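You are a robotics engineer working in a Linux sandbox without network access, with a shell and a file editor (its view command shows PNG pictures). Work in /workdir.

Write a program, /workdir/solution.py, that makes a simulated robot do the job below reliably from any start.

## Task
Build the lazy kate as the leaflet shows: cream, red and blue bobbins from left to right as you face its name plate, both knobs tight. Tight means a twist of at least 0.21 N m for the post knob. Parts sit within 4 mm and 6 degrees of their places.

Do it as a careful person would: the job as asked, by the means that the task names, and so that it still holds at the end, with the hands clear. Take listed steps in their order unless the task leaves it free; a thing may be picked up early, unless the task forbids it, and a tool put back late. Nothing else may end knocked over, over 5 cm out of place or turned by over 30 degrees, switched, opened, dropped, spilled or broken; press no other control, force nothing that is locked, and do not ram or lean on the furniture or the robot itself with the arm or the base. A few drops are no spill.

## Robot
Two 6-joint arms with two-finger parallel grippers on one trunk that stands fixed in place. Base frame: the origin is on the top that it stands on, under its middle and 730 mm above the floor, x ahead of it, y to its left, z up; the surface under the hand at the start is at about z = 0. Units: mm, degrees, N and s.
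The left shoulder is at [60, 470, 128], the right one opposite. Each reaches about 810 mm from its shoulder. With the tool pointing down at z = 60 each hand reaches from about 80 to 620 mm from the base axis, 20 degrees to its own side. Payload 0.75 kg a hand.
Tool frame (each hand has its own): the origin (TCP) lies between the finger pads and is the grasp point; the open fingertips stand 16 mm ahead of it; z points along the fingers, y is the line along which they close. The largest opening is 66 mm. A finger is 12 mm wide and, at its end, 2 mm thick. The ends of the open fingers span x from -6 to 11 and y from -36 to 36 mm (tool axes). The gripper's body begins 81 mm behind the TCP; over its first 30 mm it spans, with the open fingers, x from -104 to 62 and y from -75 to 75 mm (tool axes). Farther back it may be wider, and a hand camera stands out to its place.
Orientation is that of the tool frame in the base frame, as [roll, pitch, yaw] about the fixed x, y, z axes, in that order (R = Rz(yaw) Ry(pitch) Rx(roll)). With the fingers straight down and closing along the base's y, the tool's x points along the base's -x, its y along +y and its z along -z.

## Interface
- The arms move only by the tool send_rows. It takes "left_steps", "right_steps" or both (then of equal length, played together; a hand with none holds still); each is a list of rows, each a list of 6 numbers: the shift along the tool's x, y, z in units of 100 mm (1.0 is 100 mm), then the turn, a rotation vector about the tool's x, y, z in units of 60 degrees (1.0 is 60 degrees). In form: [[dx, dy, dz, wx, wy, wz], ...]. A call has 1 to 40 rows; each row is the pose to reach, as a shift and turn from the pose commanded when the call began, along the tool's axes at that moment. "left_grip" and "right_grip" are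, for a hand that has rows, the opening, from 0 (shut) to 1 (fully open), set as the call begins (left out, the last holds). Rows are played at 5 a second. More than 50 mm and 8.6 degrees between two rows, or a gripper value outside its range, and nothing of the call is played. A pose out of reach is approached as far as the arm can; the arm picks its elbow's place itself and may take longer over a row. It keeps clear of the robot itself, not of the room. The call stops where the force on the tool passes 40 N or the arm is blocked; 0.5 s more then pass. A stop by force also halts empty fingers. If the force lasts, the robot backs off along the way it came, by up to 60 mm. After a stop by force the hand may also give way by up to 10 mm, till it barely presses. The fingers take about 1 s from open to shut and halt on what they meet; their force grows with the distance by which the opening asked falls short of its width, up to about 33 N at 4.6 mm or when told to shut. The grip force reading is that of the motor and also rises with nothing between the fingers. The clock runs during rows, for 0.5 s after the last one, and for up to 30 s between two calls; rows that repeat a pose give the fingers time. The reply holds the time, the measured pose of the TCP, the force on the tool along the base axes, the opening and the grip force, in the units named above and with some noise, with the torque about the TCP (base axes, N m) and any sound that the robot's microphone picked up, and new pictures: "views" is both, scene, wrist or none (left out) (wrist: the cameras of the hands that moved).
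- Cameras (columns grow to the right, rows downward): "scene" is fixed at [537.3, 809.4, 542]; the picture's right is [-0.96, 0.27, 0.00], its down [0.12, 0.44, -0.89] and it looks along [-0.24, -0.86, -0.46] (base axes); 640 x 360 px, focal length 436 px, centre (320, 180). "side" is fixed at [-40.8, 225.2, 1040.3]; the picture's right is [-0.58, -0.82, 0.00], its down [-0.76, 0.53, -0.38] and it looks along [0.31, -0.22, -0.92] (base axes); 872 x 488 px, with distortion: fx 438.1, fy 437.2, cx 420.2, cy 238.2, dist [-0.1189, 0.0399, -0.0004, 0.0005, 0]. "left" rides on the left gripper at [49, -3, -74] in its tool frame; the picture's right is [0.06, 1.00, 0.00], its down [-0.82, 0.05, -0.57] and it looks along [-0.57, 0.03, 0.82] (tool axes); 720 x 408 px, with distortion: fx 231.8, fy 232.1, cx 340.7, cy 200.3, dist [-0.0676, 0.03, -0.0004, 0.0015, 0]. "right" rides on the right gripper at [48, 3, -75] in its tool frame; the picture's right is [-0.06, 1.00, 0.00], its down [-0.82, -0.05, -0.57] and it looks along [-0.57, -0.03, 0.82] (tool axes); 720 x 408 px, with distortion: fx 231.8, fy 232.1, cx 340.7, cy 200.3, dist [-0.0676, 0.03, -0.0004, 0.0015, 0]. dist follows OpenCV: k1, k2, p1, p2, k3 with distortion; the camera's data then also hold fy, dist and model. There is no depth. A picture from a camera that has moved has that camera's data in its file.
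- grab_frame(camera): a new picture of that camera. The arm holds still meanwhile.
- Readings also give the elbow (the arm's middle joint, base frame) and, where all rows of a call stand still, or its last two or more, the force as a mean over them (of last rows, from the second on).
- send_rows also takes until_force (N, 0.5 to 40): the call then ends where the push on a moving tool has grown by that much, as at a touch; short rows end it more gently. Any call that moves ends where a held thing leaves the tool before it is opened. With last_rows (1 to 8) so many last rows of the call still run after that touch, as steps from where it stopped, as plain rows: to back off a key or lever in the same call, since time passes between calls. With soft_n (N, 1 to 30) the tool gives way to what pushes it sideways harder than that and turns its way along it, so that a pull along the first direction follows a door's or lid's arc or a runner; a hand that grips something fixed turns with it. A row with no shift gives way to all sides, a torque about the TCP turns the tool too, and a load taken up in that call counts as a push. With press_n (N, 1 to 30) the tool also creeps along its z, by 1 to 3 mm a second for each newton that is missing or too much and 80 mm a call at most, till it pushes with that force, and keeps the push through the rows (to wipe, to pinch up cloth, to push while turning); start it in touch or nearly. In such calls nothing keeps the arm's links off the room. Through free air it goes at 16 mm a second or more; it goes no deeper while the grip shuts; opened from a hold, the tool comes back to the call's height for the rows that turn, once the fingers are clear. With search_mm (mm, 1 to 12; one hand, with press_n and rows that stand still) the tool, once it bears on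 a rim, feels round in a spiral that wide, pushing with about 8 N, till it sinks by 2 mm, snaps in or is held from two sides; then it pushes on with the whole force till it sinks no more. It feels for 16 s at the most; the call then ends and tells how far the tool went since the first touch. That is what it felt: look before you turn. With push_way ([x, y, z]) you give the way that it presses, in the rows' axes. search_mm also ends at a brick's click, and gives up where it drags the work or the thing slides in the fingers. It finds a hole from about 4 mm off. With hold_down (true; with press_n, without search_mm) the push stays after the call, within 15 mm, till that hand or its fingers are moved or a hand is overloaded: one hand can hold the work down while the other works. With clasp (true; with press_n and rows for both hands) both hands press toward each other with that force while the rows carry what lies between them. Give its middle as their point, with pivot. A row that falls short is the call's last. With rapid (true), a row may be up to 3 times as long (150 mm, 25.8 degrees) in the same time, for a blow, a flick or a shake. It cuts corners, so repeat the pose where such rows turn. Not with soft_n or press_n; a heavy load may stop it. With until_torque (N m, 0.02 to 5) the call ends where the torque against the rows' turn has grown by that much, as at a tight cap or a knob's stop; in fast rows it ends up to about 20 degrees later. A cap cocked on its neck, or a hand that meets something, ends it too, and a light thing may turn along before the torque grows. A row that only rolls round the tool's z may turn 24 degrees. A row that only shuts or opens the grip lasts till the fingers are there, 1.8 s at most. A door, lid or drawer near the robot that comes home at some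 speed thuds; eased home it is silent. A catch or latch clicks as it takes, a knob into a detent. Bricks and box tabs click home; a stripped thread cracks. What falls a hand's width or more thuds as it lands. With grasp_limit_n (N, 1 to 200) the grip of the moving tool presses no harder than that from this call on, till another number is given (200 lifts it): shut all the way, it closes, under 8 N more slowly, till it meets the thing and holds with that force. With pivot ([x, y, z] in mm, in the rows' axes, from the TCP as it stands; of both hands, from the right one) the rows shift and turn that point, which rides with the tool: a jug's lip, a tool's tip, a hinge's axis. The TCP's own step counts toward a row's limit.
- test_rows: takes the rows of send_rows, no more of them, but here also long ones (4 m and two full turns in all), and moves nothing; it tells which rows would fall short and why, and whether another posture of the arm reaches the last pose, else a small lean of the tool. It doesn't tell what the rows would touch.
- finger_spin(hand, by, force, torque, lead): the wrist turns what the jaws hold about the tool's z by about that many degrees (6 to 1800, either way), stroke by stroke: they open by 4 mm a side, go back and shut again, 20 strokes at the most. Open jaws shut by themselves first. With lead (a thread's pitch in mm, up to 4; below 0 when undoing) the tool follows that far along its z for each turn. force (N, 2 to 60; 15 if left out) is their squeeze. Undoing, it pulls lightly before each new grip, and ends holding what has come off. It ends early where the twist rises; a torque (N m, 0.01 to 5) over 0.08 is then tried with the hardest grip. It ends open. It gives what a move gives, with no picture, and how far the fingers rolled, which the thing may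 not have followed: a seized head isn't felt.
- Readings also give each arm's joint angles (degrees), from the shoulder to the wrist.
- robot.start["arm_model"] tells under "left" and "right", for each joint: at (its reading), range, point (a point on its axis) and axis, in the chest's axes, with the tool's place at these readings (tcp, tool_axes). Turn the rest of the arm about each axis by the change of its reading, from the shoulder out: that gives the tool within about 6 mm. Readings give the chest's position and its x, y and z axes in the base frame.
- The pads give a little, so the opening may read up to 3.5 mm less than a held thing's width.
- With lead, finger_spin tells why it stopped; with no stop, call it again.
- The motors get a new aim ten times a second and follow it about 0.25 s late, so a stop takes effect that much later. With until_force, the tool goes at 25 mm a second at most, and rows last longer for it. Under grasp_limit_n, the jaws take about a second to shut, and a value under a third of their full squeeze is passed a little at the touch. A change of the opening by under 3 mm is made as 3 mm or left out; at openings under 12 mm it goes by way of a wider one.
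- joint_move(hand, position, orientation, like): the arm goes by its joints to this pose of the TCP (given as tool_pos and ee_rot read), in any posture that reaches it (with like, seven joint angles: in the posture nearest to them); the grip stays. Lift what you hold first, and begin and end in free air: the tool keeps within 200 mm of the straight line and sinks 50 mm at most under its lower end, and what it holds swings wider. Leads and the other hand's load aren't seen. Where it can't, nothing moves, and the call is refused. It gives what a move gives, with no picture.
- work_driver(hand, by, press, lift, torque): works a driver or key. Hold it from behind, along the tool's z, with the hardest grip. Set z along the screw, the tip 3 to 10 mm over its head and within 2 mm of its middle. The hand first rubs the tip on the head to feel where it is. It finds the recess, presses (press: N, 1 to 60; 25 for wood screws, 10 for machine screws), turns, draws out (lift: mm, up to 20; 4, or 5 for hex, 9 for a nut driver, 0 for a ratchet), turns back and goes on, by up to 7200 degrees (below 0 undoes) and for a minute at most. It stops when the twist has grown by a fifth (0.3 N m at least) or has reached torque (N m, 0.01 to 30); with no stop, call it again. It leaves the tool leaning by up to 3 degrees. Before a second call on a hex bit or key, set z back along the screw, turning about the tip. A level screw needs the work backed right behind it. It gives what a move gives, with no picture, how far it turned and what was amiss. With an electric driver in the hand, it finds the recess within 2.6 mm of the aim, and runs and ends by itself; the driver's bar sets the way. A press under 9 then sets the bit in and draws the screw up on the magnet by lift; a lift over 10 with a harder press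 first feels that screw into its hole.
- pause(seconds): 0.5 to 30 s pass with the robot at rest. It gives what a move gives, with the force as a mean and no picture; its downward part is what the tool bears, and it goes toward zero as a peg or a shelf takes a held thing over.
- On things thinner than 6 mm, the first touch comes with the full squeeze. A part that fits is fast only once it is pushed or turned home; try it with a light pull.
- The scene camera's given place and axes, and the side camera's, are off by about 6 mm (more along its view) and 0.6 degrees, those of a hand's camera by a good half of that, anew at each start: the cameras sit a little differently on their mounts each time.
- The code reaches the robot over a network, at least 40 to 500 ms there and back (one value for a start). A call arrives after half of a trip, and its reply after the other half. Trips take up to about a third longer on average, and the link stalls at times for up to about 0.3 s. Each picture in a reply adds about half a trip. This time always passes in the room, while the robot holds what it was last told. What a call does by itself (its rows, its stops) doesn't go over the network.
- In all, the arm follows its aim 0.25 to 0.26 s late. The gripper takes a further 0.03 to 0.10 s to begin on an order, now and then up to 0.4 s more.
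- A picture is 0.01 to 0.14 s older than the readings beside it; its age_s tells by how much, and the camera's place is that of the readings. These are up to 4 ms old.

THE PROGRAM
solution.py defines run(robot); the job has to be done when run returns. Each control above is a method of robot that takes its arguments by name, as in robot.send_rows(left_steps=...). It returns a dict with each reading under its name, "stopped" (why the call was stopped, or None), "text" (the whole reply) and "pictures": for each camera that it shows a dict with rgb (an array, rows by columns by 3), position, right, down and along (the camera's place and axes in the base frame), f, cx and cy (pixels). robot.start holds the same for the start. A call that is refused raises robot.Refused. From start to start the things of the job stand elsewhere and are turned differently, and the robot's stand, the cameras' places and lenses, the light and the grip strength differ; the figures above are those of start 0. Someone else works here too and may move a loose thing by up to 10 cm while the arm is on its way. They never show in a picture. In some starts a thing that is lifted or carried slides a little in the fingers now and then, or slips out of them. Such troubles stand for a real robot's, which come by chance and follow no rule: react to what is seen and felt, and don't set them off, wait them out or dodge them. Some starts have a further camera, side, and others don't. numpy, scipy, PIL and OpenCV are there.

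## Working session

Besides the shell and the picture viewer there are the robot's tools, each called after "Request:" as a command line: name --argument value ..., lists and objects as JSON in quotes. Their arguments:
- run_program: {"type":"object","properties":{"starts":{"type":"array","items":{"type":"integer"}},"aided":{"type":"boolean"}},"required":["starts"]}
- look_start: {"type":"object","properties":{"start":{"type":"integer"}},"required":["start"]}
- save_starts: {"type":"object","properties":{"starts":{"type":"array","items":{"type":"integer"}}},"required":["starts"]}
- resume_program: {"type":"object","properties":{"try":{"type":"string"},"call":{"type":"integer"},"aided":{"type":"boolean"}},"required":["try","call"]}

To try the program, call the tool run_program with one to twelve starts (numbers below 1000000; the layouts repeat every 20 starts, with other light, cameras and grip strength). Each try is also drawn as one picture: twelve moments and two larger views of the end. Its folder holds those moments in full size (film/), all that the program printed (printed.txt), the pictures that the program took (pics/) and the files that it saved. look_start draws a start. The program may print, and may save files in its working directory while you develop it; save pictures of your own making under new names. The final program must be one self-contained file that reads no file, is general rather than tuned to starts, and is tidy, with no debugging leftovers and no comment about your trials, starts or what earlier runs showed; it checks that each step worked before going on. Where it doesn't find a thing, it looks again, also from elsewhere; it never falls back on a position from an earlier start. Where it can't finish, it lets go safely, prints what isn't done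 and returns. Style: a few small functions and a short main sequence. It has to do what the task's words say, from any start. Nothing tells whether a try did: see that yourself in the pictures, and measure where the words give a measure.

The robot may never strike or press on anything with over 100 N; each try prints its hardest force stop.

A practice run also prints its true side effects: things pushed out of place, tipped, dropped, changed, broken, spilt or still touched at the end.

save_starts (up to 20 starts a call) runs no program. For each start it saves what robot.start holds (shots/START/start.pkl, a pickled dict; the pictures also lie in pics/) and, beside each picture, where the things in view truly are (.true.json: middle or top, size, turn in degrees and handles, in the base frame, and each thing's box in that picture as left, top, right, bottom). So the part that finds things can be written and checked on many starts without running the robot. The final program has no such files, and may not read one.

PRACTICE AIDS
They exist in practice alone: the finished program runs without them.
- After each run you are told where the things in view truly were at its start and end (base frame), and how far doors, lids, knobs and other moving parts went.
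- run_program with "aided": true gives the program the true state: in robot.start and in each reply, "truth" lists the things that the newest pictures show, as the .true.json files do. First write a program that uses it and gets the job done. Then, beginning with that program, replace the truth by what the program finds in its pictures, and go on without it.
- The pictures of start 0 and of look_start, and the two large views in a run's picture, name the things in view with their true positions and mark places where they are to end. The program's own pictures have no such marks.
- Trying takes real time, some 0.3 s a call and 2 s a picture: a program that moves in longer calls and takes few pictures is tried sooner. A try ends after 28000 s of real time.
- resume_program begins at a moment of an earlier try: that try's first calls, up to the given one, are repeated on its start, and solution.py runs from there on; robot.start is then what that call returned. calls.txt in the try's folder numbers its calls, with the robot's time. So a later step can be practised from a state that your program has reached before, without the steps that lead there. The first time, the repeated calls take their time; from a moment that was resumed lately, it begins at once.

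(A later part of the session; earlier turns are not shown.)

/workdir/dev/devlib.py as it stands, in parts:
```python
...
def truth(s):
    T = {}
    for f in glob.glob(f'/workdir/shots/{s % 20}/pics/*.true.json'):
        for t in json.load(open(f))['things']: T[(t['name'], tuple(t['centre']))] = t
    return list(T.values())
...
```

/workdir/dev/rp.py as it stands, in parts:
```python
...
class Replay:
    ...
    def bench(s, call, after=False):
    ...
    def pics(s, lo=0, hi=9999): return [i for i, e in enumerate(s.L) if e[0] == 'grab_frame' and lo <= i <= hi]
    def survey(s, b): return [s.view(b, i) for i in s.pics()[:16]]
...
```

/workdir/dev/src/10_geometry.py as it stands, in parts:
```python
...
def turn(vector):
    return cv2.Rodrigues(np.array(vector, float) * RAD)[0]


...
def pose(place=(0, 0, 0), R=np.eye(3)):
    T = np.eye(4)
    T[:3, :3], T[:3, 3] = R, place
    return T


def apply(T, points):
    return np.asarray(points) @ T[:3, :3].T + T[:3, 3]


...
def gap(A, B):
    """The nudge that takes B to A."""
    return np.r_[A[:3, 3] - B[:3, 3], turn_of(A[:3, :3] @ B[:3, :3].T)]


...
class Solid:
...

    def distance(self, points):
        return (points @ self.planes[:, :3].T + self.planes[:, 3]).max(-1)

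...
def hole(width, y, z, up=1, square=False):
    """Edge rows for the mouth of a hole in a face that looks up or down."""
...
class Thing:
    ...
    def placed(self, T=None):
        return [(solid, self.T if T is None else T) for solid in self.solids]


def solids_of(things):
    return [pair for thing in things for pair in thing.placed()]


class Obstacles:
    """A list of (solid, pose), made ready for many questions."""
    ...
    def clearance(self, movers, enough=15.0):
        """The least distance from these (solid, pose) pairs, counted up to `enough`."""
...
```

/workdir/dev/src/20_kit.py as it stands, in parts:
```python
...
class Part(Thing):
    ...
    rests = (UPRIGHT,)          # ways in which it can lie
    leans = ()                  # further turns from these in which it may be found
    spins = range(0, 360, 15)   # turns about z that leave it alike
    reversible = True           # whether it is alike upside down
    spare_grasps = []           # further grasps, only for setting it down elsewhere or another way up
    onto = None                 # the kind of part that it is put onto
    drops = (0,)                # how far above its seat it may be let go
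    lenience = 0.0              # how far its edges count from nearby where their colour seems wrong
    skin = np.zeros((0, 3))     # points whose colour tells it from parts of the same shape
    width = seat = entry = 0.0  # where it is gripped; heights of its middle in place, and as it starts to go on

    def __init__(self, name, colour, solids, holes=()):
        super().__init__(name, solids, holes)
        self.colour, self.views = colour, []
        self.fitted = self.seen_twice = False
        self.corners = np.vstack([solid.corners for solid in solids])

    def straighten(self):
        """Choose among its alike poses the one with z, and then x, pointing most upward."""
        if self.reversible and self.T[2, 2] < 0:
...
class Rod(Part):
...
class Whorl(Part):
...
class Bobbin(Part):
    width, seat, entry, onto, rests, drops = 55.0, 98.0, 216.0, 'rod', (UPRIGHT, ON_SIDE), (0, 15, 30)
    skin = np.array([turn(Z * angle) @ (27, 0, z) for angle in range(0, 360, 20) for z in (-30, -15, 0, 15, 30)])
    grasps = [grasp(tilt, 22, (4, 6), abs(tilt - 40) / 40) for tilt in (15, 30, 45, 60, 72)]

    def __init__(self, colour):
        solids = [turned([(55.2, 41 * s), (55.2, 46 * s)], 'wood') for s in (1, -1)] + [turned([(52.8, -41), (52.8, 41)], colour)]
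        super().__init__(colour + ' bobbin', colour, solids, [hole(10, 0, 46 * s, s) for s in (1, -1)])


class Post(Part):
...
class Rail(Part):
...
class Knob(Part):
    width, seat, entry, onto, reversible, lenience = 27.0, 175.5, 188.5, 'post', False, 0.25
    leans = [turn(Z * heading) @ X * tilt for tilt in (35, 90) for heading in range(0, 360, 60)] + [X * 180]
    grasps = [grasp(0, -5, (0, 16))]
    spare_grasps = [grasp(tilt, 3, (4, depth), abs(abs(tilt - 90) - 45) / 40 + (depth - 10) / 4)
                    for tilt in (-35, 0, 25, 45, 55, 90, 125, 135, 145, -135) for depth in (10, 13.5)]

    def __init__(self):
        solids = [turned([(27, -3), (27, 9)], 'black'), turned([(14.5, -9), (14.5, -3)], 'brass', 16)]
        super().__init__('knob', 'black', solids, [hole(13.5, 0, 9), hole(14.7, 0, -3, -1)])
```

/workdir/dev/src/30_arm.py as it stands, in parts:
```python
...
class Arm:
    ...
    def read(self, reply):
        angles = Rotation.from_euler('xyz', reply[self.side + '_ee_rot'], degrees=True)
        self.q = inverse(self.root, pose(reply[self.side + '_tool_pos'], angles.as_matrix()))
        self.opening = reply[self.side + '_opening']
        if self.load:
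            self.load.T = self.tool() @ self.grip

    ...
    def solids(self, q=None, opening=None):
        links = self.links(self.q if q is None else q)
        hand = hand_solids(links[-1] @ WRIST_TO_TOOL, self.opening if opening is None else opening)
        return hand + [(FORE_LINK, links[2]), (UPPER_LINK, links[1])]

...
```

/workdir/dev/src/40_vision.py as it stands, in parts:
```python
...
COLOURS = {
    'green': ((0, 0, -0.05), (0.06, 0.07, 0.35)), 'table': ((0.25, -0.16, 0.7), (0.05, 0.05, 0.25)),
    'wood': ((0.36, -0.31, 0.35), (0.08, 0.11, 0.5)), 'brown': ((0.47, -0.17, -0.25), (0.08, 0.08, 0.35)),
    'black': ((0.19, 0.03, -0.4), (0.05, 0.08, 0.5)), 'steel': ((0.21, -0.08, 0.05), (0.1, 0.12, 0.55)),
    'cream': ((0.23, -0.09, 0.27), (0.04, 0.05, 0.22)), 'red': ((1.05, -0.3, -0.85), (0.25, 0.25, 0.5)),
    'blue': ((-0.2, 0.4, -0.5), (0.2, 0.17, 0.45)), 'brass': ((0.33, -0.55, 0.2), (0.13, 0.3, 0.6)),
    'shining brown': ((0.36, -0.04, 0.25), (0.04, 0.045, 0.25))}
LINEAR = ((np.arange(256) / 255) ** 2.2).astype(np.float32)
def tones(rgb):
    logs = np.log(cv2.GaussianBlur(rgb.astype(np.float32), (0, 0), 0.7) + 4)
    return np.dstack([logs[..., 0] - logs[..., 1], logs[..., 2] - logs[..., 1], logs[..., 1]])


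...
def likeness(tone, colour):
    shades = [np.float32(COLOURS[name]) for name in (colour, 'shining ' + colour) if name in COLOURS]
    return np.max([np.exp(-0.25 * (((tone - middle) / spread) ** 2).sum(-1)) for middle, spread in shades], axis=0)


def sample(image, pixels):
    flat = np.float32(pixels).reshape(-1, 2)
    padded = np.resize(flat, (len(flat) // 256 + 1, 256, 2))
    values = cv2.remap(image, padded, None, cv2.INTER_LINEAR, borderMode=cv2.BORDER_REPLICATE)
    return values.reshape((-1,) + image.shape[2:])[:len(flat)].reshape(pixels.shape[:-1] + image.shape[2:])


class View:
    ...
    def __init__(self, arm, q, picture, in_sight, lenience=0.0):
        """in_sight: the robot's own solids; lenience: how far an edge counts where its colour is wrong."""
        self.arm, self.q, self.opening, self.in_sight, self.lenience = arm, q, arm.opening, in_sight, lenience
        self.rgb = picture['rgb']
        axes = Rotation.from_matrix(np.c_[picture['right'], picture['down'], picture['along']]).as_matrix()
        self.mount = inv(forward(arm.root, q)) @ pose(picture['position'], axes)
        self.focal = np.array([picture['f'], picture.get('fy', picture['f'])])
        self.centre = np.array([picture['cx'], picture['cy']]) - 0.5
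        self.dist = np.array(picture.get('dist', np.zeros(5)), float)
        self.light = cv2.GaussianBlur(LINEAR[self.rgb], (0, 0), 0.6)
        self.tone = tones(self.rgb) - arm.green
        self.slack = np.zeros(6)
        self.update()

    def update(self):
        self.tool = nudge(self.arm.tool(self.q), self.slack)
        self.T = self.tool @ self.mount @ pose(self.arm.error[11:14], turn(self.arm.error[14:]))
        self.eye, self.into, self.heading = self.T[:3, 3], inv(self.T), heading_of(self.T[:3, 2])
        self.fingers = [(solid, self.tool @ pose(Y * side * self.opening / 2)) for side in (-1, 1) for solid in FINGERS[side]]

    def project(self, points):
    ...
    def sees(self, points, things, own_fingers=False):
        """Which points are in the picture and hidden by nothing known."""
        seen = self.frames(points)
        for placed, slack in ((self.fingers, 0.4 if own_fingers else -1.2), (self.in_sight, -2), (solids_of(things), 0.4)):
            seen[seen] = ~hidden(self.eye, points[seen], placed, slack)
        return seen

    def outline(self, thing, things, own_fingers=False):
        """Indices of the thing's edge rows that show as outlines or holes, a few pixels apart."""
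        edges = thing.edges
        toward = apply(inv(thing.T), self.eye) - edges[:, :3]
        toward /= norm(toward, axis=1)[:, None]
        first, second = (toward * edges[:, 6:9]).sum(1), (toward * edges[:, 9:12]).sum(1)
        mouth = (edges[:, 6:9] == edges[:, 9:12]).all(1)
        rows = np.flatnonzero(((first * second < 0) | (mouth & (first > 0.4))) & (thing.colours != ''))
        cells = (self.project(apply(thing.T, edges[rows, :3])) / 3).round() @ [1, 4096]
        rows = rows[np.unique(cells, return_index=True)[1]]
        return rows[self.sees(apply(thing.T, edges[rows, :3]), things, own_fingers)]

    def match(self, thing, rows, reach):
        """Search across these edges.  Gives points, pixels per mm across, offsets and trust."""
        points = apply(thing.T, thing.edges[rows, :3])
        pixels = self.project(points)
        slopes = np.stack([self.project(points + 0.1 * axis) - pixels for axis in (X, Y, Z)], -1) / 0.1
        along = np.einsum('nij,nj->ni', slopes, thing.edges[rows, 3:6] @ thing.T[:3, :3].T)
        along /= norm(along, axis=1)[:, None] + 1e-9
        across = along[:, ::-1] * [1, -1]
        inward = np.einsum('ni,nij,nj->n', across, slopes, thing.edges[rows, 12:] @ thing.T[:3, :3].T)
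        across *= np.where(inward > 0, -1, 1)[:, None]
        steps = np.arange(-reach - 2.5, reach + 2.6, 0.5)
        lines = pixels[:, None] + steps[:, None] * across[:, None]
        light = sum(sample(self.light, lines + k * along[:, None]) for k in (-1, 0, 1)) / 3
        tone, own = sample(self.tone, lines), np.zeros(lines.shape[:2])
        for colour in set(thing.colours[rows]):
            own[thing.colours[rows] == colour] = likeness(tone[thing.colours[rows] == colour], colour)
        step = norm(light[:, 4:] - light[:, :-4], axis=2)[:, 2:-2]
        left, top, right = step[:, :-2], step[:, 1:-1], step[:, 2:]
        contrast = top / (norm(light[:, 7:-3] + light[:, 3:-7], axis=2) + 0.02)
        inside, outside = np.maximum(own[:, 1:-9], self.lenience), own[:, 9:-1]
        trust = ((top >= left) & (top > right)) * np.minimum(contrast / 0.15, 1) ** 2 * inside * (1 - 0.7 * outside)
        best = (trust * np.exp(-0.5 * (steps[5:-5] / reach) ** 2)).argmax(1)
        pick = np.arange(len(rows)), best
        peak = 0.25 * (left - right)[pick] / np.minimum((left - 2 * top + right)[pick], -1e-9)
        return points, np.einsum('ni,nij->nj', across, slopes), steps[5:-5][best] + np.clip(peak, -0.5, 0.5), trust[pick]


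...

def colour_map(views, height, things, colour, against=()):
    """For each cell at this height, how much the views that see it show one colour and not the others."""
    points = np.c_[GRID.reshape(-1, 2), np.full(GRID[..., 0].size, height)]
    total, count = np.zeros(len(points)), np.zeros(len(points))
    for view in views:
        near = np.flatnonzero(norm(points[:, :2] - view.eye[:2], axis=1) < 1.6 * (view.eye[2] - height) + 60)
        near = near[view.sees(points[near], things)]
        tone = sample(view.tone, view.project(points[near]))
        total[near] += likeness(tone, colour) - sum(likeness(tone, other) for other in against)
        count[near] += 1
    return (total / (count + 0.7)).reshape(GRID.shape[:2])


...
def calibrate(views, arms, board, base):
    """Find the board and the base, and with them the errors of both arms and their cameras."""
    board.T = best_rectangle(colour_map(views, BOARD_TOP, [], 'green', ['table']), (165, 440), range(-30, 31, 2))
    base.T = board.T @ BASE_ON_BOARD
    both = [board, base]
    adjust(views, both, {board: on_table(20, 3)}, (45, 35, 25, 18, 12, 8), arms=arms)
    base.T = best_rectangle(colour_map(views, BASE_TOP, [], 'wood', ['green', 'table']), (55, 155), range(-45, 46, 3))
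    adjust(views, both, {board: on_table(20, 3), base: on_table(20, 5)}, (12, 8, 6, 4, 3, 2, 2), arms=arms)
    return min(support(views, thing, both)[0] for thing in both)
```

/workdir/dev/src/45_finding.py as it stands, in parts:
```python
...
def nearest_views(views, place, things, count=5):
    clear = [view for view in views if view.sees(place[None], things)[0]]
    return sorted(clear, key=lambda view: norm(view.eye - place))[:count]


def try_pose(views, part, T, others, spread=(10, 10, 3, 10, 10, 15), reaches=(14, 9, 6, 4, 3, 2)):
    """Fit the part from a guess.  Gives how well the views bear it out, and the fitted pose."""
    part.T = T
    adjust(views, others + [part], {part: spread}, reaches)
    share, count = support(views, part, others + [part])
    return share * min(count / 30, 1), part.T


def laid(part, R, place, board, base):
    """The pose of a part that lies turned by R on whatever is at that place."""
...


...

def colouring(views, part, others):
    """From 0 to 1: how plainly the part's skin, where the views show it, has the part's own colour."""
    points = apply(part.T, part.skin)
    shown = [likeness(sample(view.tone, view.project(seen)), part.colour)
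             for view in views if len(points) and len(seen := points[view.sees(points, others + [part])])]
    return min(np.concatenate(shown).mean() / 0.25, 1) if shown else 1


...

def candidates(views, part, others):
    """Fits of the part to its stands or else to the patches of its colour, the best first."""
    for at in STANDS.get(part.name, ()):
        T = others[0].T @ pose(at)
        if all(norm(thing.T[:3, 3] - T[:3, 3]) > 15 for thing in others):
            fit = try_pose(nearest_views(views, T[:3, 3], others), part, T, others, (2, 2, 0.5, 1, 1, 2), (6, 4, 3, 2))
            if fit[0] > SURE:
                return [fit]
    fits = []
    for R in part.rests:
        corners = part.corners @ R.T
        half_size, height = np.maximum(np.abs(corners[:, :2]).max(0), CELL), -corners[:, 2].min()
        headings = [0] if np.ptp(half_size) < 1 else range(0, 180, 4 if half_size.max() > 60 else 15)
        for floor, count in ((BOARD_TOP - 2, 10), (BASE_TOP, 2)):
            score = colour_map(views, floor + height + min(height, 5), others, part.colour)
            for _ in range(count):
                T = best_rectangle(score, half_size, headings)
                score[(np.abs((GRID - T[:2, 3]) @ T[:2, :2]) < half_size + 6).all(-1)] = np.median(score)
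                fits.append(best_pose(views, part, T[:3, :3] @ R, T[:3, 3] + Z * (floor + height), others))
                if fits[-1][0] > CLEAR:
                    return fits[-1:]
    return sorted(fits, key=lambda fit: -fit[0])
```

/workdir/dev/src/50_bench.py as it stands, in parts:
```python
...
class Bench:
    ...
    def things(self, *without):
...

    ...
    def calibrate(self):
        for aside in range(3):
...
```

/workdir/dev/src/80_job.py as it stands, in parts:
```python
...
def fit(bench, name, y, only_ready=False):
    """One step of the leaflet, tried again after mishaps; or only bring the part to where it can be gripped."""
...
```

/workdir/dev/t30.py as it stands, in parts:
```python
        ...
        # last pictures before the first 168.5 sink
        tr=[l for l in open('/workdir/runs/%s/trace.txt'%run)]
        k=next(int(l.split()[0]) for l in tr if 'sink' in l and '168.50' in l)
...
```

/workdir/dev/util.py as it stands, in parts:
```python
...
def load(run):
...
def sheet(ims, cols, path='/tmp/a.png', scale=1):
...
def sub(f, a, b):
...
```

View /tmp/a.png

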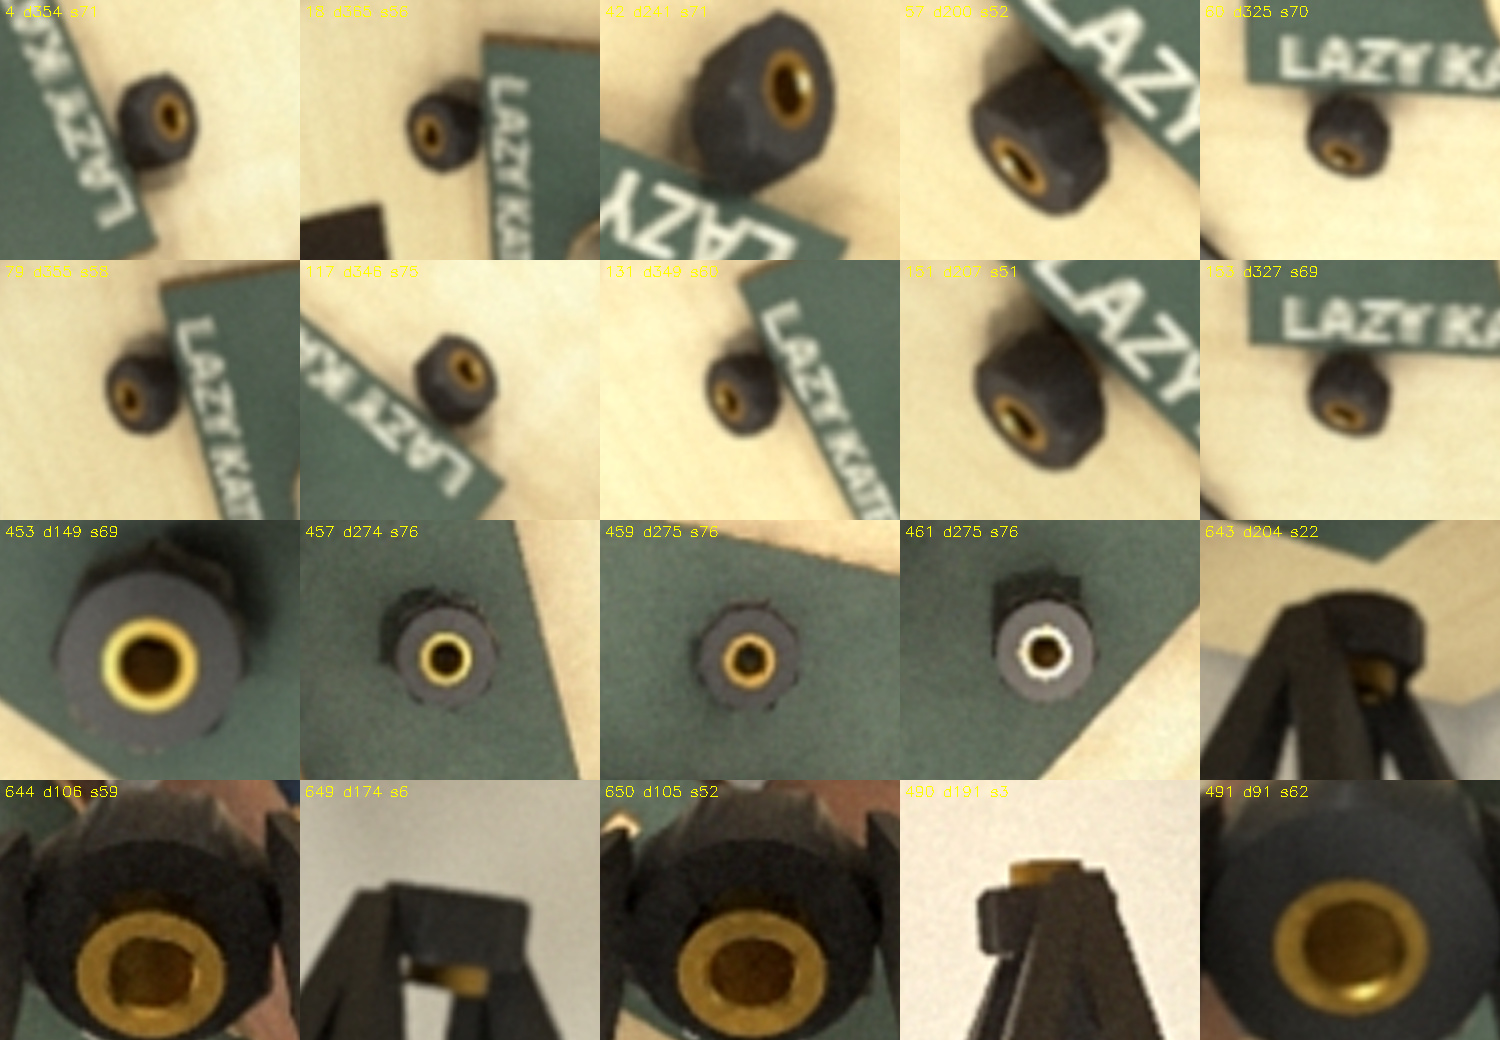

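```bash
cd /workdir/dev; export OMP_NUM_THREADS=1
cp -r src src_bak_020; cat util.py | head -40; cat m1.py logwrap.py; ls ../runs | tr '\n' ' '; du -sh ../runs; df -h /workdir | tail -1
```

```text
import pickle, glob, json, os, re, cv2, numpy as np
def load(run):
    d = run if run.startswith('/') else '/workdir/runs/' + run
    L = pickle.load(open(d + '/log.pkl', 'rb'))
    js = {}
    for f in sorted(glob.glob(d + '/pics/*.json')):
        if 'true' in f: continue
        j = json.load(open(f)); cam = f.split('_')[-1][:-5]
        js.setdefault((cam, tuple(j['position']), j.get('age_s')), []).append(f[:-5] + '.png')
    for n, kw, r in L:
        for c, p in (r.get('pictures') or {}).items():
            k = (c, tuple(np.round(p['position'], 1)), p.get('age_s'))
            if js.get(k): p['file'] = js[k].pop(0)
    return L
def rgb(p): return cv2.imread(p['file'])[:, :, ::-1].copy()
def sheet(ims, cols, path='/tmp/a.png', scale=1):
    ims = [cv2.resize(i, None, fx=scale, fy=scale, interpolation=cv2.INTER_AREA if scale < 1 else cv2.INTER_CUBIC) if scale != 1 else i for i in ims]
    h, w = max(i.shape[0] for i in ims), max(i.shape[1] for i in ims)
    ims = [np.pad(i, ((0, h - i.shape[0]), (0, w - i.shape[1]), (0, 0))) for i in ims]
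    while len(ims) % cols: ims.append(ims[0] * 0)
    cv2.imwrite(path, np.vstack([np.hstack(ims[i:i + cols]) for i in range(0, len(ims), cols)])[:, :, ::-1])
def sub(f, a, b):
    f = glob.glob('/workdir/dev/src/' + f + '*')[0] if f[0].isdigit() else f
    s = open(f).read(); assert s.count(a) == 1, (f, a, s.count(a)); open(f, 'w').write(s.replace(a, b))
ROBOT = []
def say(*a):
    if isinstance(a[0], str) and a[0] == 'begin': return ROBOT.append(a[1])
    t = ' '.join('%.2f' % x if isinstance(x, float) else str(np.round(x, 1)) if isinstance(x, np.ndarray) else str(x) for x in a)
    r = ROBOT[0]; r.trace.append('%d t%.0f %s' % (len(r.log) - 1, r.now(), t))
    if len(ROBOT) > 1: r.note(**{'state': state(ROBOT[1])})
def state(b):
    return dict(board=b.board.T, base=b.base.T, arms=[dict(error=a.error, green=a.green, sag=a.sag.copy(), way=a.way.copy(), aim=a.aim.copy(), grip=a.grip, load=b.parts.index(a.load) if a.load in b.parts else None) for a in b.arms],
                parts=[(p.name, p.T, p.fitted) for p in b.parts])
def main(robot):
    ROBOT.append(robot)
    job(robot)


# ---------------------------------------------------------------- DEV
import pickle, time, traceback
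job = run
np.set_printoptions(precision=2, suppress=True, linewidth=200)
class Log:
    def __init__(s, robot):
        s._r = robot; s.start = robot.start; s.Refused = robot.Refused; s.log = [('start', {}, s._strip(robot.start))]; s.trace = []
    def _strip(s, r):
        r = dict(r)
        if r.get('pictures'):
            r['pictures'] = {c: {k: v for k, v in p.items() if k != 'rgb'} for c, p in r['pictures'].items()}
        return r
    def now(s): return next(r['time'] for _, _, r in s.log[::-1] if 'time' in r)
    def __getattr__(s, n):
        f = getattr(s._r, n)
        def g(**kw):
            r = f(**kw); s.log.append((n, kw, s._strip(r))); return r
        return g
    def note(s, **kw): s.log[-1][2].setdefault('note', {}).update(kw)
    def save(s):
        pickle.dump(s.log, open('log.pkl', 'wb')); open('trace.txt', 'w').write('\n'.join(s.trace) + '\n')
def run(robot):
    robot = Log(robot)
    try: main(robot)
    except Exception: robot.trace.append(traceback.format_exc()[-1500:]); print(traceback.format_exc()[-200:])
    finally: robot.save()
002_start2 004_start10 004_start2 005_start1 005_start12 005_start13 005_start6 006_start13 006_start2 007_start21 007_start24 007_start25 007_start26 007_start28 007_start29 007_start32 007_start33 007_start34 007_start37 008_start22 008_start30 009_start22 009_start30 010_start22 011_start40 011_start41 011_start46 011_start47 011_start49 011_start53 012_start44 012_start48 012_start50 012_start52 012_start54 012_start57 012_start60 012_start61 012_start66 012_start67 012_start69 012_start73 013_start48 014_start48 015_start48 016_start43 016_start51 016_start55 016_start58 016_start59 016_start64 016_start77 016_start81 016_start86 016_start87 016_start89 016_start93 017_start64 018_start64 019_start48 020_start100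 020_start102 020_start103 020_start104 020_start105 020_start106 020_start108 020_start112 020_start114 020_start116 020_start117 020_start118 3.3G	../runs
/dev/vda        252G  5.6G   76G   7% /
```

```bash
cd /workdir/dev; export OMP_NUM_THREADS=1; cat > t33.py <<'E'
from rp import *
import os
def skin(solid, cell):
    hull = ConvexHull(solid.corners); tri = solid.corners[hull.simplices]
    areas = norm(np.cross(tri[:,1]-tri[:,0], tri[:,2]-tri[:,0]),axis=1)/2
    rng=np.random.default_rng(0); n=int(hull.area/cell)+1
    pick=rng.choice(len(areas), n, p=areas/areas.sum())
    return np.einsum('ni,nij->nj', rng.dirichlet((1,1,1), n), tri[pick]), hull.equations[pick,:3]
D={}
runs=sorted(os.path.basename(r) for r in glob.glob('/workdir/runs/0*') if os.path.basename(r)[:3] in ('016','020'))
rng=np.random.default_rng(1)
for run in runs:
    R=Replay(run); tr=[l.split() for l in open('/workdir/runs/%s/trace.txt'%run)]
    plans=[int(l[0]) for l in tr if len(l)>2 and l[2]=='PLAN']
    if not plans: continue
    b=R.bench(plans[0]); things=b.things()
    for v in R.survey(b):
        def put(key, P, N=None):
            ok=v.sees(P, things)&(norm(P-v.eye,axis=1)<400)
            if N is not None: ok&=((v.eye-P)*N).sum(1)/norm(v.eye-P,axis=1)>0.45
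            if ok.any(): D.setdefault(key,[]).append(sample(v.tone, v.project(P[ok])))
        for p in b.parts:
            for s in p.solids:
                P,N=skin(s, 25 if p.name in('knob','rod','whorl') else 100)
                ok=np.ones(len(P),bool)
                if p.name in('knob','whorl') or 'bobbin' in p.name: ok=(norm(P[:,:2],axis=1)>8.5)|(abs(N[:,2])<0.5)
                put(p.name.split()[-1]+':'+s.colour, apply(p.T,P[ok]), N[ok]@p.T[:3,:3].T)
            if p.name=='knob':
                put('knob:ring', apply(p.T, np.array([turn(Z*a)@(r,0,9) for a in range(0,360,45) for r in (2,5.5)])))
        put('green', apply(b.board.T, np.c_[rng.uniform(-140,160,400), rng.uniform(-435,435,400), np.full(400,9.3)]))
        P=np.c_[rng.uniform(40,500,800), rng.uniform(-600,600,800), np.full(800,0.3)]
        put('table', P[b.board.solids[0].distance(apply(inv(b.board.T),P+Z*8.4))>12])
D={k:np.vstack(v) for k,v in D.items()}; pickle.dump(D,open('/tmp/tones.pkl','wb'))
for k,v in D.items(): print('%-14s'%k, len(v), *[np.percentile(v[:,i],[5,25,50,75,95]) for i in range(3)])
E
time python3 t33.py; cat > t34.py <<'E'
from devlib import *
D=pickle.load(open('/tmp/tones.pkl','rb')); ims=[]
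for k,v in D.items():
    row=[]
    for (a,b,ra,rb) in ((0,1,(-0.4,1.2),(-1.0,0.6)),(0,2,(-0.4,1.2),(-2,1.2))):
        H=np.histogram2d(v[:,b],v[:,a],bins=160,range=(rb,ra))[0][::-1]; H=np.log1p(H/H.max()*200)/np.log(201)
        im=cv2.applyColorMap((H*255).astype(np.uint8),cv2.COLORMAP_INFERNO)[:,:,::-1].copy()
        im[:,40]=(0,120,0); im[int(160*rb[1]/(rb[1]-rb[0]))]=(0,120,0); row.append(im)
    im=np.hstack(row); cv2.putText(im,k,(2,12),0,0.45,(255,255,255),1); ims.append(im)
sheet(ims,4)
E
python3 t34.py
```

```text
post:wood      2974 [0.29 0.39 0.45 0.48 0.5 ] [-0.55 -0.52 -0.48 -0.35 -0.21] [-0.26 -0.09  0.06  0.22  0.55]
bobbin:wood    6988 [0.17 0.25 0.3  0.32 0.35] [-0.29 -0.25 -0.22 -0.2  -0.15] [0.07 0.52 0.69 0.77 0.86]
bobbin:red     1660 [0.62 1.1  1.13 1.16 1.2 ] [-0.48 -0.41 -0.35 -0.31 -0.27] [-1.35 -1.12 -0.97 -0.81 -0.19]
knob:black     2096 [0.08 0.13 0.16 0.2  0.28] [-0.11 -0.01  0.04  0.07  0.1 ] [-1.14 -0.57 -0.27 -0.06  0.19]
knob:ring      2135 [0.16 0.3  0.35 0.53 0.66] [-1.57 -1.14 -0.48 -0.32 -0.07] [-1.31 -0.83 -0.19  0.22  0.58]
green          21627 [-0.03 -0.01  0.    0.02  0.12] [-0.07 -0.01 -0.    0.01  0.02] [-0.48 -0.16 -0.02  0.06  0.16]
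table          10817 [0.09 0.16 0.21 0.25 0.27] [-0.17 -0.15 -0.12 -0.07  0.02] [0.56 0.68 0.76 0.85 0.95]
bobbin:cream   1407 [0.2  0.22 0.23 0.26 0.31] [-0.2  -0.12 -0.1  -0.07 -0.05] [-0.02  0.17  0.28  0.4   0.57]
whorl:brown    9411 [0.29 0.38 0.44 0.48 0.51] [-0.23 -0.19 -0.15 -0.09 -0.03] [-0.64 -0.26 -0.11  0.06  0.26]
rail:brown     7228 [0.35 0.45 0.48 0.5  0.55] [-0.34 -0.23 -0.18 -0.15 -0.1 ] [-1.   -0.44 -0.2  -0.09  0.02]
bobbin:blue    1579 [-0.24 -0.22 -0.19 -0.13  0.3 ] [-0.08  0.41  0.45  0.46  0.48] [-1.01 -0.79 -0.59 -0.41 -0.13]
post:steel     172 [0.1  0.15 0.17 0.22 0.27] [-0.08  0.    0.07  0.09  0.1 ] [0.16 0.28 0.33 0.49 0.74]
rod:steel      8293 [0.12 0.18 0.22 0.26 0.34] [-0.26 -0.13 -0.09 -0.06  0.02] [-0.35 -0.17 -0.01  0.15  0.37]
knob:brass     50 [0.21 0.26 0.31 0.38 0.46] [-0.79 -0.57 -0.38 -0.3  -0.17] [-0.59 -0.34  0.03  0.34  0.64]
real	0m38.903s
user	0m36.987s
sys	0m0.647s
```

View /tmp/a.png

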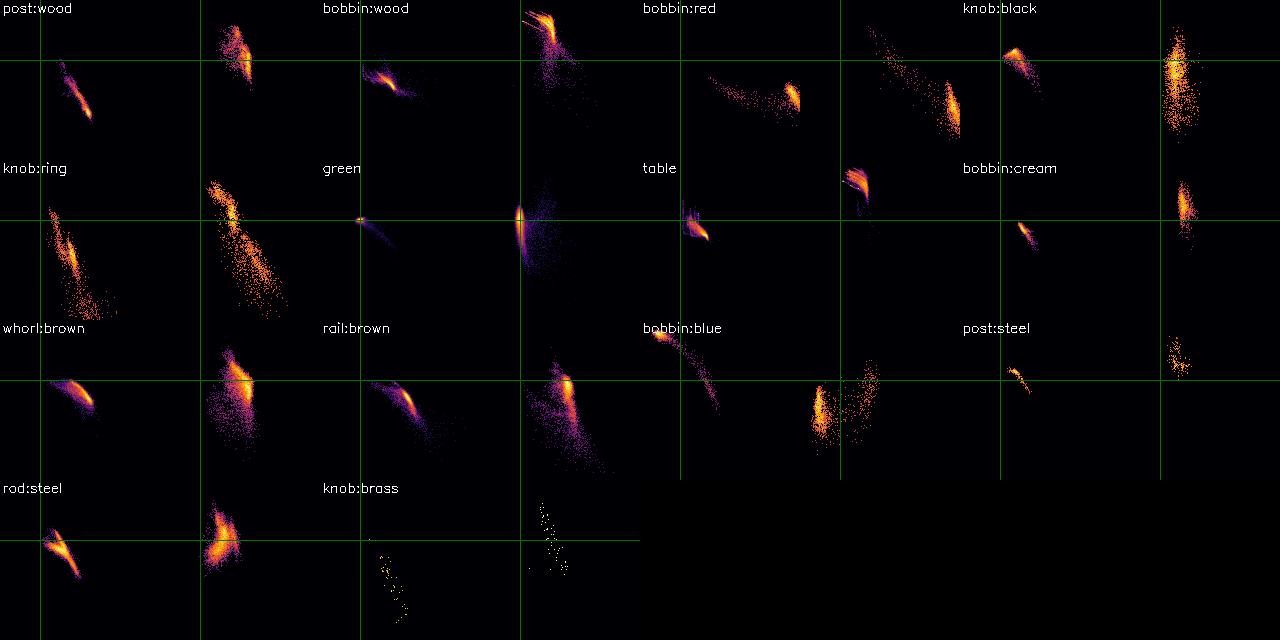

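```bash
cd /workdir/dev; export OMP_NUM_THREADS=1; cat > ed1.py <<'E'
from util import sub
# geometry: surface patches
sub('10', '''    def distance(self, points):
        return (points @''', '''    def patches(self, area):
        """Rows of a point and its normal, strewn over the surface, one for so many square mm."""
        hull = ConvexHull(self.corners)
        a, b, c = self.corners[hull.simplices.T]
        count = np.arange(int(hull.area / area) + 1) + 0.5
        face = np.searchsorted(np.cumsum(norm(np.cross(b - a, c - a), axis=1)), count / len(count) * 2 * hull.area)
        u, v = np.sqrt(count * 0.7548777 % 1)[:, None], (count * 0.5698403 % 1)[:, None]
        return np.c_[a[face] * (1 - u) + u * (b[face] * v + c[face] * (1 - v)), hull.equations[face, :3]]

    def distance(self, points):
        return (points @''')
sub('20', '''    skin = np.zeros((0, 3))     # points whose colour tells it from parts of the same shape
''', '')
sub('20', '''        self.corners = np.vstack([solid.corners for solid in solids])
''', '''        self.corners = np.vstack([solid.corners for solid in solids])
        self.skin = np.vstack([solid.patches(self.width / 3) for solid in solids if solid.colour in (colour, 'brass')])
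        self.skin_colours = np.full(len(self.skin), colour)
''')
sub('20', '''    skin = np.array([turn(Z * angle) @ (27, 0, z) for angle in range(0, 360, 20) for z in (-30, -15, 0, 15, 30)])
''', '')
sub('20', '''for tilt in (35, 90) for heading in range(0, 360, 60)]''', '''for tilt in (30, 60, 90) for heading in range(0, 360, 45)]''')
sub('20', '''[hole(13.5, 0, 9), hole(14.7, 0, -3, -1)])
''', '''[hole(13.5, 0, 9), hole(14.7, 0, -3, -1)])
        self.skin_colours[norm(self.skin[:, :2], axis=1) < 7.3] = 'brass'
''')
sub('40', """'table': ((0.25, -0.16, 0.7), (0.05, 0.05, 0.25)),""", """'table': ((0.22, -0.13, 0.75), (0.07, 0.06, 0.25)),""")
sub('40', """    'shining brown': ((0.36, -0.04, 0.25), (0.04, 0.045, 0.25))}""", """    'shining brown': ((0.36, -0.04, 0.25), (0.04, 0.045, 0.25)), 'shaded brass': ((0.55, -1.1, -0.8), (0.12, 0.35, 0.45))}""")
sub('40', """for name in (colour, 'shining ' + colour) if name in COLOURS]""", """for name in COLOURS if name.endswith(colour)]""")
sub('40', """        self.slack = np.zeros(6)
        self.update()
""", """        self.slack, self.beliefs = np.zeros(6), {}
        self.update()
""")
sub('40', """    def outline(self, thing, things, own_fingers=False):""", '''    def shows(self, colour, points):
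        """From 0 to 1: how surely the picture has this colour at these points, and not the board's or the table's."""
        if colour not in self.beliefs:
            odds = {name: likeness(self.tone, name) ** 2 for name in (colour, 'green', 'table')}
            self.beliefs[colour] = odds[colour] / (sum(odds.values()) + 0.03)
        return sample(self.beliefs[colour], self.project(points))

    def outline(self, thing, things, own_fingers=False):''')
sub('40', '''def colour_map(views, height, things, colour, against=()):
    """For each cell at this height, how much the views that see it show one colour and not the others."""''', '''def colour_map(views, height, things, colour):
    """For each cell at this height, how much the views that see it show the colour."""''')
sub('40', '''        tone = sample(view.tone, view.project(points[near]))
        total[near] += likeness(tone, colour) - sum(likeness(tone, other) for other in against)
''', '''        total[near] += view.shows(colour, points[near])
''')
sub('40', "[], 'green', ['table'])", "[], 'green')")
sub('40', "[], 'wood', ['green', 'table'])", "[], 'wood')")
s=open('src/45_finding.py').read()
a=s.index('def colouring('); b=s.index('def candidates(')
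s=s[:a]+'''def skin_match(views, part, others, shifts=np.zeros((1, 3))):
    """How much of the part's skin shows its own colour, for each shift of the part; and how much of it shows at all."""
    points, normals = apply(part.T, part.skin[:, :3]), part.skin[:, 3:] @ part.T[:3, :3].T
    right, shown = np.zeros(len(shifts)), 1e-6
    for view in views:
        facing = ((view.eye - points) * normals).sum(1) / norm(view.eye - points, axis=1)
        seen = facing > 0.25
        seen[seen] = view.sees(points[seen], others + [part])
        shown += facing[seen].sum()
        for colour in set(part.skin_colours[seen]):
            rows = seen & (part.skin_colours == colour)
            right += view.shows(colour, points[rows] + shifts[:, None]) @ facing[rows]
    return right, shown


def colouring(views, part, others):
    """From 0 to 1: how plainly the part has its own colour where the views show it."""
    right, shown = skin_match(views, part, others)
    return min(right[0] / shown / 0.6, 1)


def by_colour(views, part, R, place, others):
    """Shift a part that lies turned by R onto the most of its colour near a place.  Gives the amount and the pose."""
    for step, count in ((part.width / 5, 3), (part.width / 15, 2)):
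        part.T = laid(part, R, place, *others[:2])
        shifts = np.array(list(itertools.product(range(-count, count + 1), range(-count, count + 1), [0]))) * step
        right, shown = skin_match(views, part, others, shifts)
        place = place + shifts[np.argmax(right * (1 - 0.03 * norm(shifts, axis=1) / part.width))]
    return right.max() - 0.4 * shown, laid(part, R, place, *others[:2])


def try_lying(views, part, T, others):
    """Fit a part that lies loose; a fit that floats, sinks into something or has the wrong colour counts for less."""
    share, T = try_pose(views, part, T, others, (6, 6, 2, 6, 6, 10), (9, 6, 4, 3, 2))
    air = Obstacles(solids_of(others)).clearance(part.placed(), 25)
    return share * colouring(views, part, others) / (1 + (air / 7) ** 2) * (1 + 0.05 * np.abs(T[2, :3]).max() ** 8), T


def best_pose(views, part, R, place, others):
    """The best fit near a place, among the ways in which the part may lie there."""
    near = nearest_views(views, place, others)
    flat, *leaning = [by_colour(near, part, R @ turn(lean), place, others) for lean in [0 * X, *part.leans]]
    likeliest = sorted(leaning, key=lambda guess: -guess[0])[:5]
    return max((try_lying(near, part, T, others) for _, T in [flat, *likeliest]), key=lambda fit: fit[0])


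'''+s[b:]
open('src/45_finding.py','w').write(s)
E
python3 ed1.py; cat > bench.py <<'E'
"""bench.py [cal] RUNPREFIX.. : offline take_stock on the recorded surveys"""
from rp import *
import os, time
args=[a for a in sys.argv[1:] if a!='cal']
runs=[os.path.basename(r) for a in args for r in sorted(glob.glob('/workdir/runs/'+a+'*'))]
NAMES={'rod':'steel rod','whorl':'brake whorl','post':'post','rail':'top rail','knob':'post knob'}
for run in runs:
    R=Replay(run); b=R.bench(R.pics()[15]+1, True); b.parts=[]; t0=time.time()
    if 'cal' in sys.argv:
        old=b.base.T
        for a in b.arms: a.error=np.zeros(17)
        views=R.survey(b); s=calibrate(views,b.arms,b.board,b.base); print(run, round(s,2), gap(b.base.T,old).round(1), flush=True); continue
    views=R.survey(b); tt=truth(int(run.split('start')[1]))
    shift=b.base.T[:3,3]*(1,1,0)-np.array(next(t for t in tt if t['name']=='lazy kate base')['centre'])*(1,1,0)
    out=[]
    for part in [Post(), Post(), Rod(), Rod(), Rod(), *[Bobbin(c) for c in ('red','blue','cream')], Rail(), Whorl(), Whorl(), Whorl(), Knob(), Knob()]:
        fits=candidates(views, part, b.things()); share,part.T=fits[0]; col=skin_match(nearest_views(views,part.T[:3,3],b.things()),part,b.things())
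        name=NAMES.get(part.name, part.name.replace('bobbin','yarn bobbin'))
        err=min([norm(part.T[:3,3]-shift-t['centre']) for t in tt if t['name']==name], default=-1)
        b.parts.append(part)
        if part.name not in('post','rod') or err>6: out.append('%s%.2f/%.2f%s%s'%(part.name[:2],share,col[0][0]/col[1],'' if abs(part.T[2,2]-1)<0.02 else '(%.2f)'%part.T[2,2], ' ERR%.0f'%err if err>5 else ''))
    print(run[:3]+run[9:], '%.0fs'%(time.time()-t0), ' '.join(out), flush=True)
E
(python3 bench.py 020 > /tmp/b1.txt 2>&1 &) ; python3 bench.py 016 > /tmp/b2.txt 2>&1; sleep 20; cat /tmp/b1.txt /tmp/b2.txt
```

```text
020100 29s re0.77/0.89 bl0.59/0.84 cr0.70/0.62 ra0.91/0.84 wh0.84/0.86 wh0.85/0.86 wh0.88/0.82(0.93) kn0.61/0.76 kn0.59/0.81(-1.00)
020102 15s re0.78/0.93 bl0.65/0.78 cr0.77/0.61 ra0.95/0.86 wh0.85/0.85 wh0.94/0.85 wh0.81/0.88 kn0.81/0.75 kn0.77/0.75
020103 23s re0.69/0.92 bl0.62/0.84 cr0.70/0.63 ra0.95/0.86 wh0.86/0.90 wh0.86/0.84 wh0.85/0.91(0.91) kn0.84/0.82 kn0.64/0.75
020104 26s re0.74/0.87 bl0.57/0.85 cr0.73/0.66 ra0.84/0.80 wh0.84/0.89 wh0.96/0.88 wh0.89/0.00 kn0.68/0.72 kn0.59/0.65(0.01)
020105 14s re0.73/0.90 bl0.66/0.86 cr0.69/0.70 ra0.93/0.88 wh0.75/0.90 wh0.88/0.88 wh0.91/0.85 kn0.66/0.73 kn0.65/0.73
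020106 34s re0.63/0.90 bl0.30/0.33 cr0.76/0.72 ra0.87/0.91(0.77) wh0.82/0.85 wh0.85/0.81 wh0.78/0.87(0.88) kn0.64/0.77 kn0.52/0.73
020108 15s re0.81/0.92 bl0.64/0.87 cr0.75/0.62 ra0.90/0.89(0.98) wh0.87/0.89 wh0.87/0.86 wh0.95/0.87 kn0.65/0.62 kn0.67/0.67
020112 24s re0.69/0.92 bl0.66/0.81 cr0.62/0.61 ra0.89/0.80 wh0.86/0.85 wh0.82/0.86 wh0.80/0.80(0.88) kn0.70/0.68 kn0.39/0.56(0.84)
020114 30s re0.75/0.92 bl0.62/0.86 cr0.68/0.61 ra0.93/0.89 wh0.88/0.84 wh0.94/0.90 wh0.87/0.84 kn0.64/0.66(0.93) kn0.65/0.74
020116 26s re0.66/0.92 bl0.65/0.72 cr0.55/0.66 ra0.94/0.86 wh0.82/0.83 wh0.87/0.86 wh0.79/0.88(0.96) kn0.75/0.77 kn0.64/0.62
020117 19s re0.81/0.93 bl0.65/0.87 cr0.78/0.77 ra0.86/0.80 wh0.79/0.85 wh0.86/0.84 wh0.89/0.88 kn0.77/0.77 kn0.48/0.54(0.92)
020118 27s re0.66/0.91 bl0.59/0.86 cr0.55/0.63 ra0.96/0.87 wh0.78/0.81 wh0.84/0.87(0.91) wh0.84/0.86(0.91) kn0.77/0.79 kn0.57/0.59(0.91)
01643 15s re0.72/0.93 bl0.63/0.88 cr0.72/0.68 ra0.94/0.85 wh0.84/0.90 wh0.94/0.85 wh0.77/0.89(0.91) kn0.69/0.80 kn0.80/0.75
01651 18s re0.72/0.92 bl0.66/0.88 cr0.69/0.68 ra0.92/0.86 wh0.87/0.84 wh0.96/0.87 wh0.87/0.87(0.93) kn0.76/0.79 kn0.53/0.62
01655 15s re0.68/0.92 bl0.62/0.88 cr0.71/0.66 ra0.97/0.87 wh0.90/0.85 wh0.84/0.88 wh0.88/0.86(0.96) kn0.76/0.73 kn0.72/0.73
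01658 30s re0.64/0.92 bl0.56/0.87 cr0.49/0.63 ra0.95/0.86 wh0.76/0.85 wh0.85/0.86(0.91) wh0.77/0.86(0.92) kn0.70/0.76 kn0.60/0.60(0.92)
01659 26s re0.68/0.89 bl0.53/0.85 cr0.64/0.69 ra0.88/0.86 wh0.85/0.86 wh0.89/0.84 wh0.90/0.89 kn0.70/0.79 kn0.55/0.70
01664 22s re0.69/0.92 bl0.63/0.87 cr0.75/0.64 ra0.81/0.92(0.82) ERR7 wh0.84/0.89 wh0.94/0.88 wh0.83/0.80 kn0.66/0.72 kn0.63/0.66(0.02)
01677 26s re0.80/0.93 bl0.64/0.87 cr0.64/0.79 ra0.86/0.82 wh0.83/0.86 wh0.80/0.84 wh0.91/0.87 kn0.77/0.77 kn0.52/0.57(0.92)
01681 34s re0.61/0.88 bl0.64/0.89(-0.02) ERR7 cr0.71/0.72 ra0.86/0.82 wh0.88/0.86 ERR7 wh0.82/0.83 ERR5 wh0.89/0.84 kn0.63/0.72(0.32) ERR5 kn0.60/0.67
01686 34s re0.64/0.91 bl0.30/0.28 cr0.80/0.71 ra0.85/0.91(0.77) wh0.81/0.85 wh0.94/0.84 wh0.82/0.87(0.89) kn0.65/0.77 kn0.18/0.74(-0.03) ERR363
01687 18s re0.66/0.93 bl0.45/0.86 cr0.54/0.70 ra0.97/0.80 wh0.82/0.82 wh0.85/0.85 wh0.91/0.86(0.95) kn0.80/0.77 kn0.67/0.71
01689 11s re0.74/0.93 bl0.67/0.88 cr0.72/0.60 ra0.88/0.89(0.96) wh0.82/0.82 wh0.83/0.81 wh0.85/0.88(0.86) kn0.74/0.77 kn0.78/0.78
01693 23s re0.75/0.92 bl0.59/0.84 cr0.66/0.73 ra0.96/0.87 wh0.90/0.89 wh0.86/0.82 wh0.83/0.84 kn0.72/0.73 kn0.63/0.60(-1.00)
```

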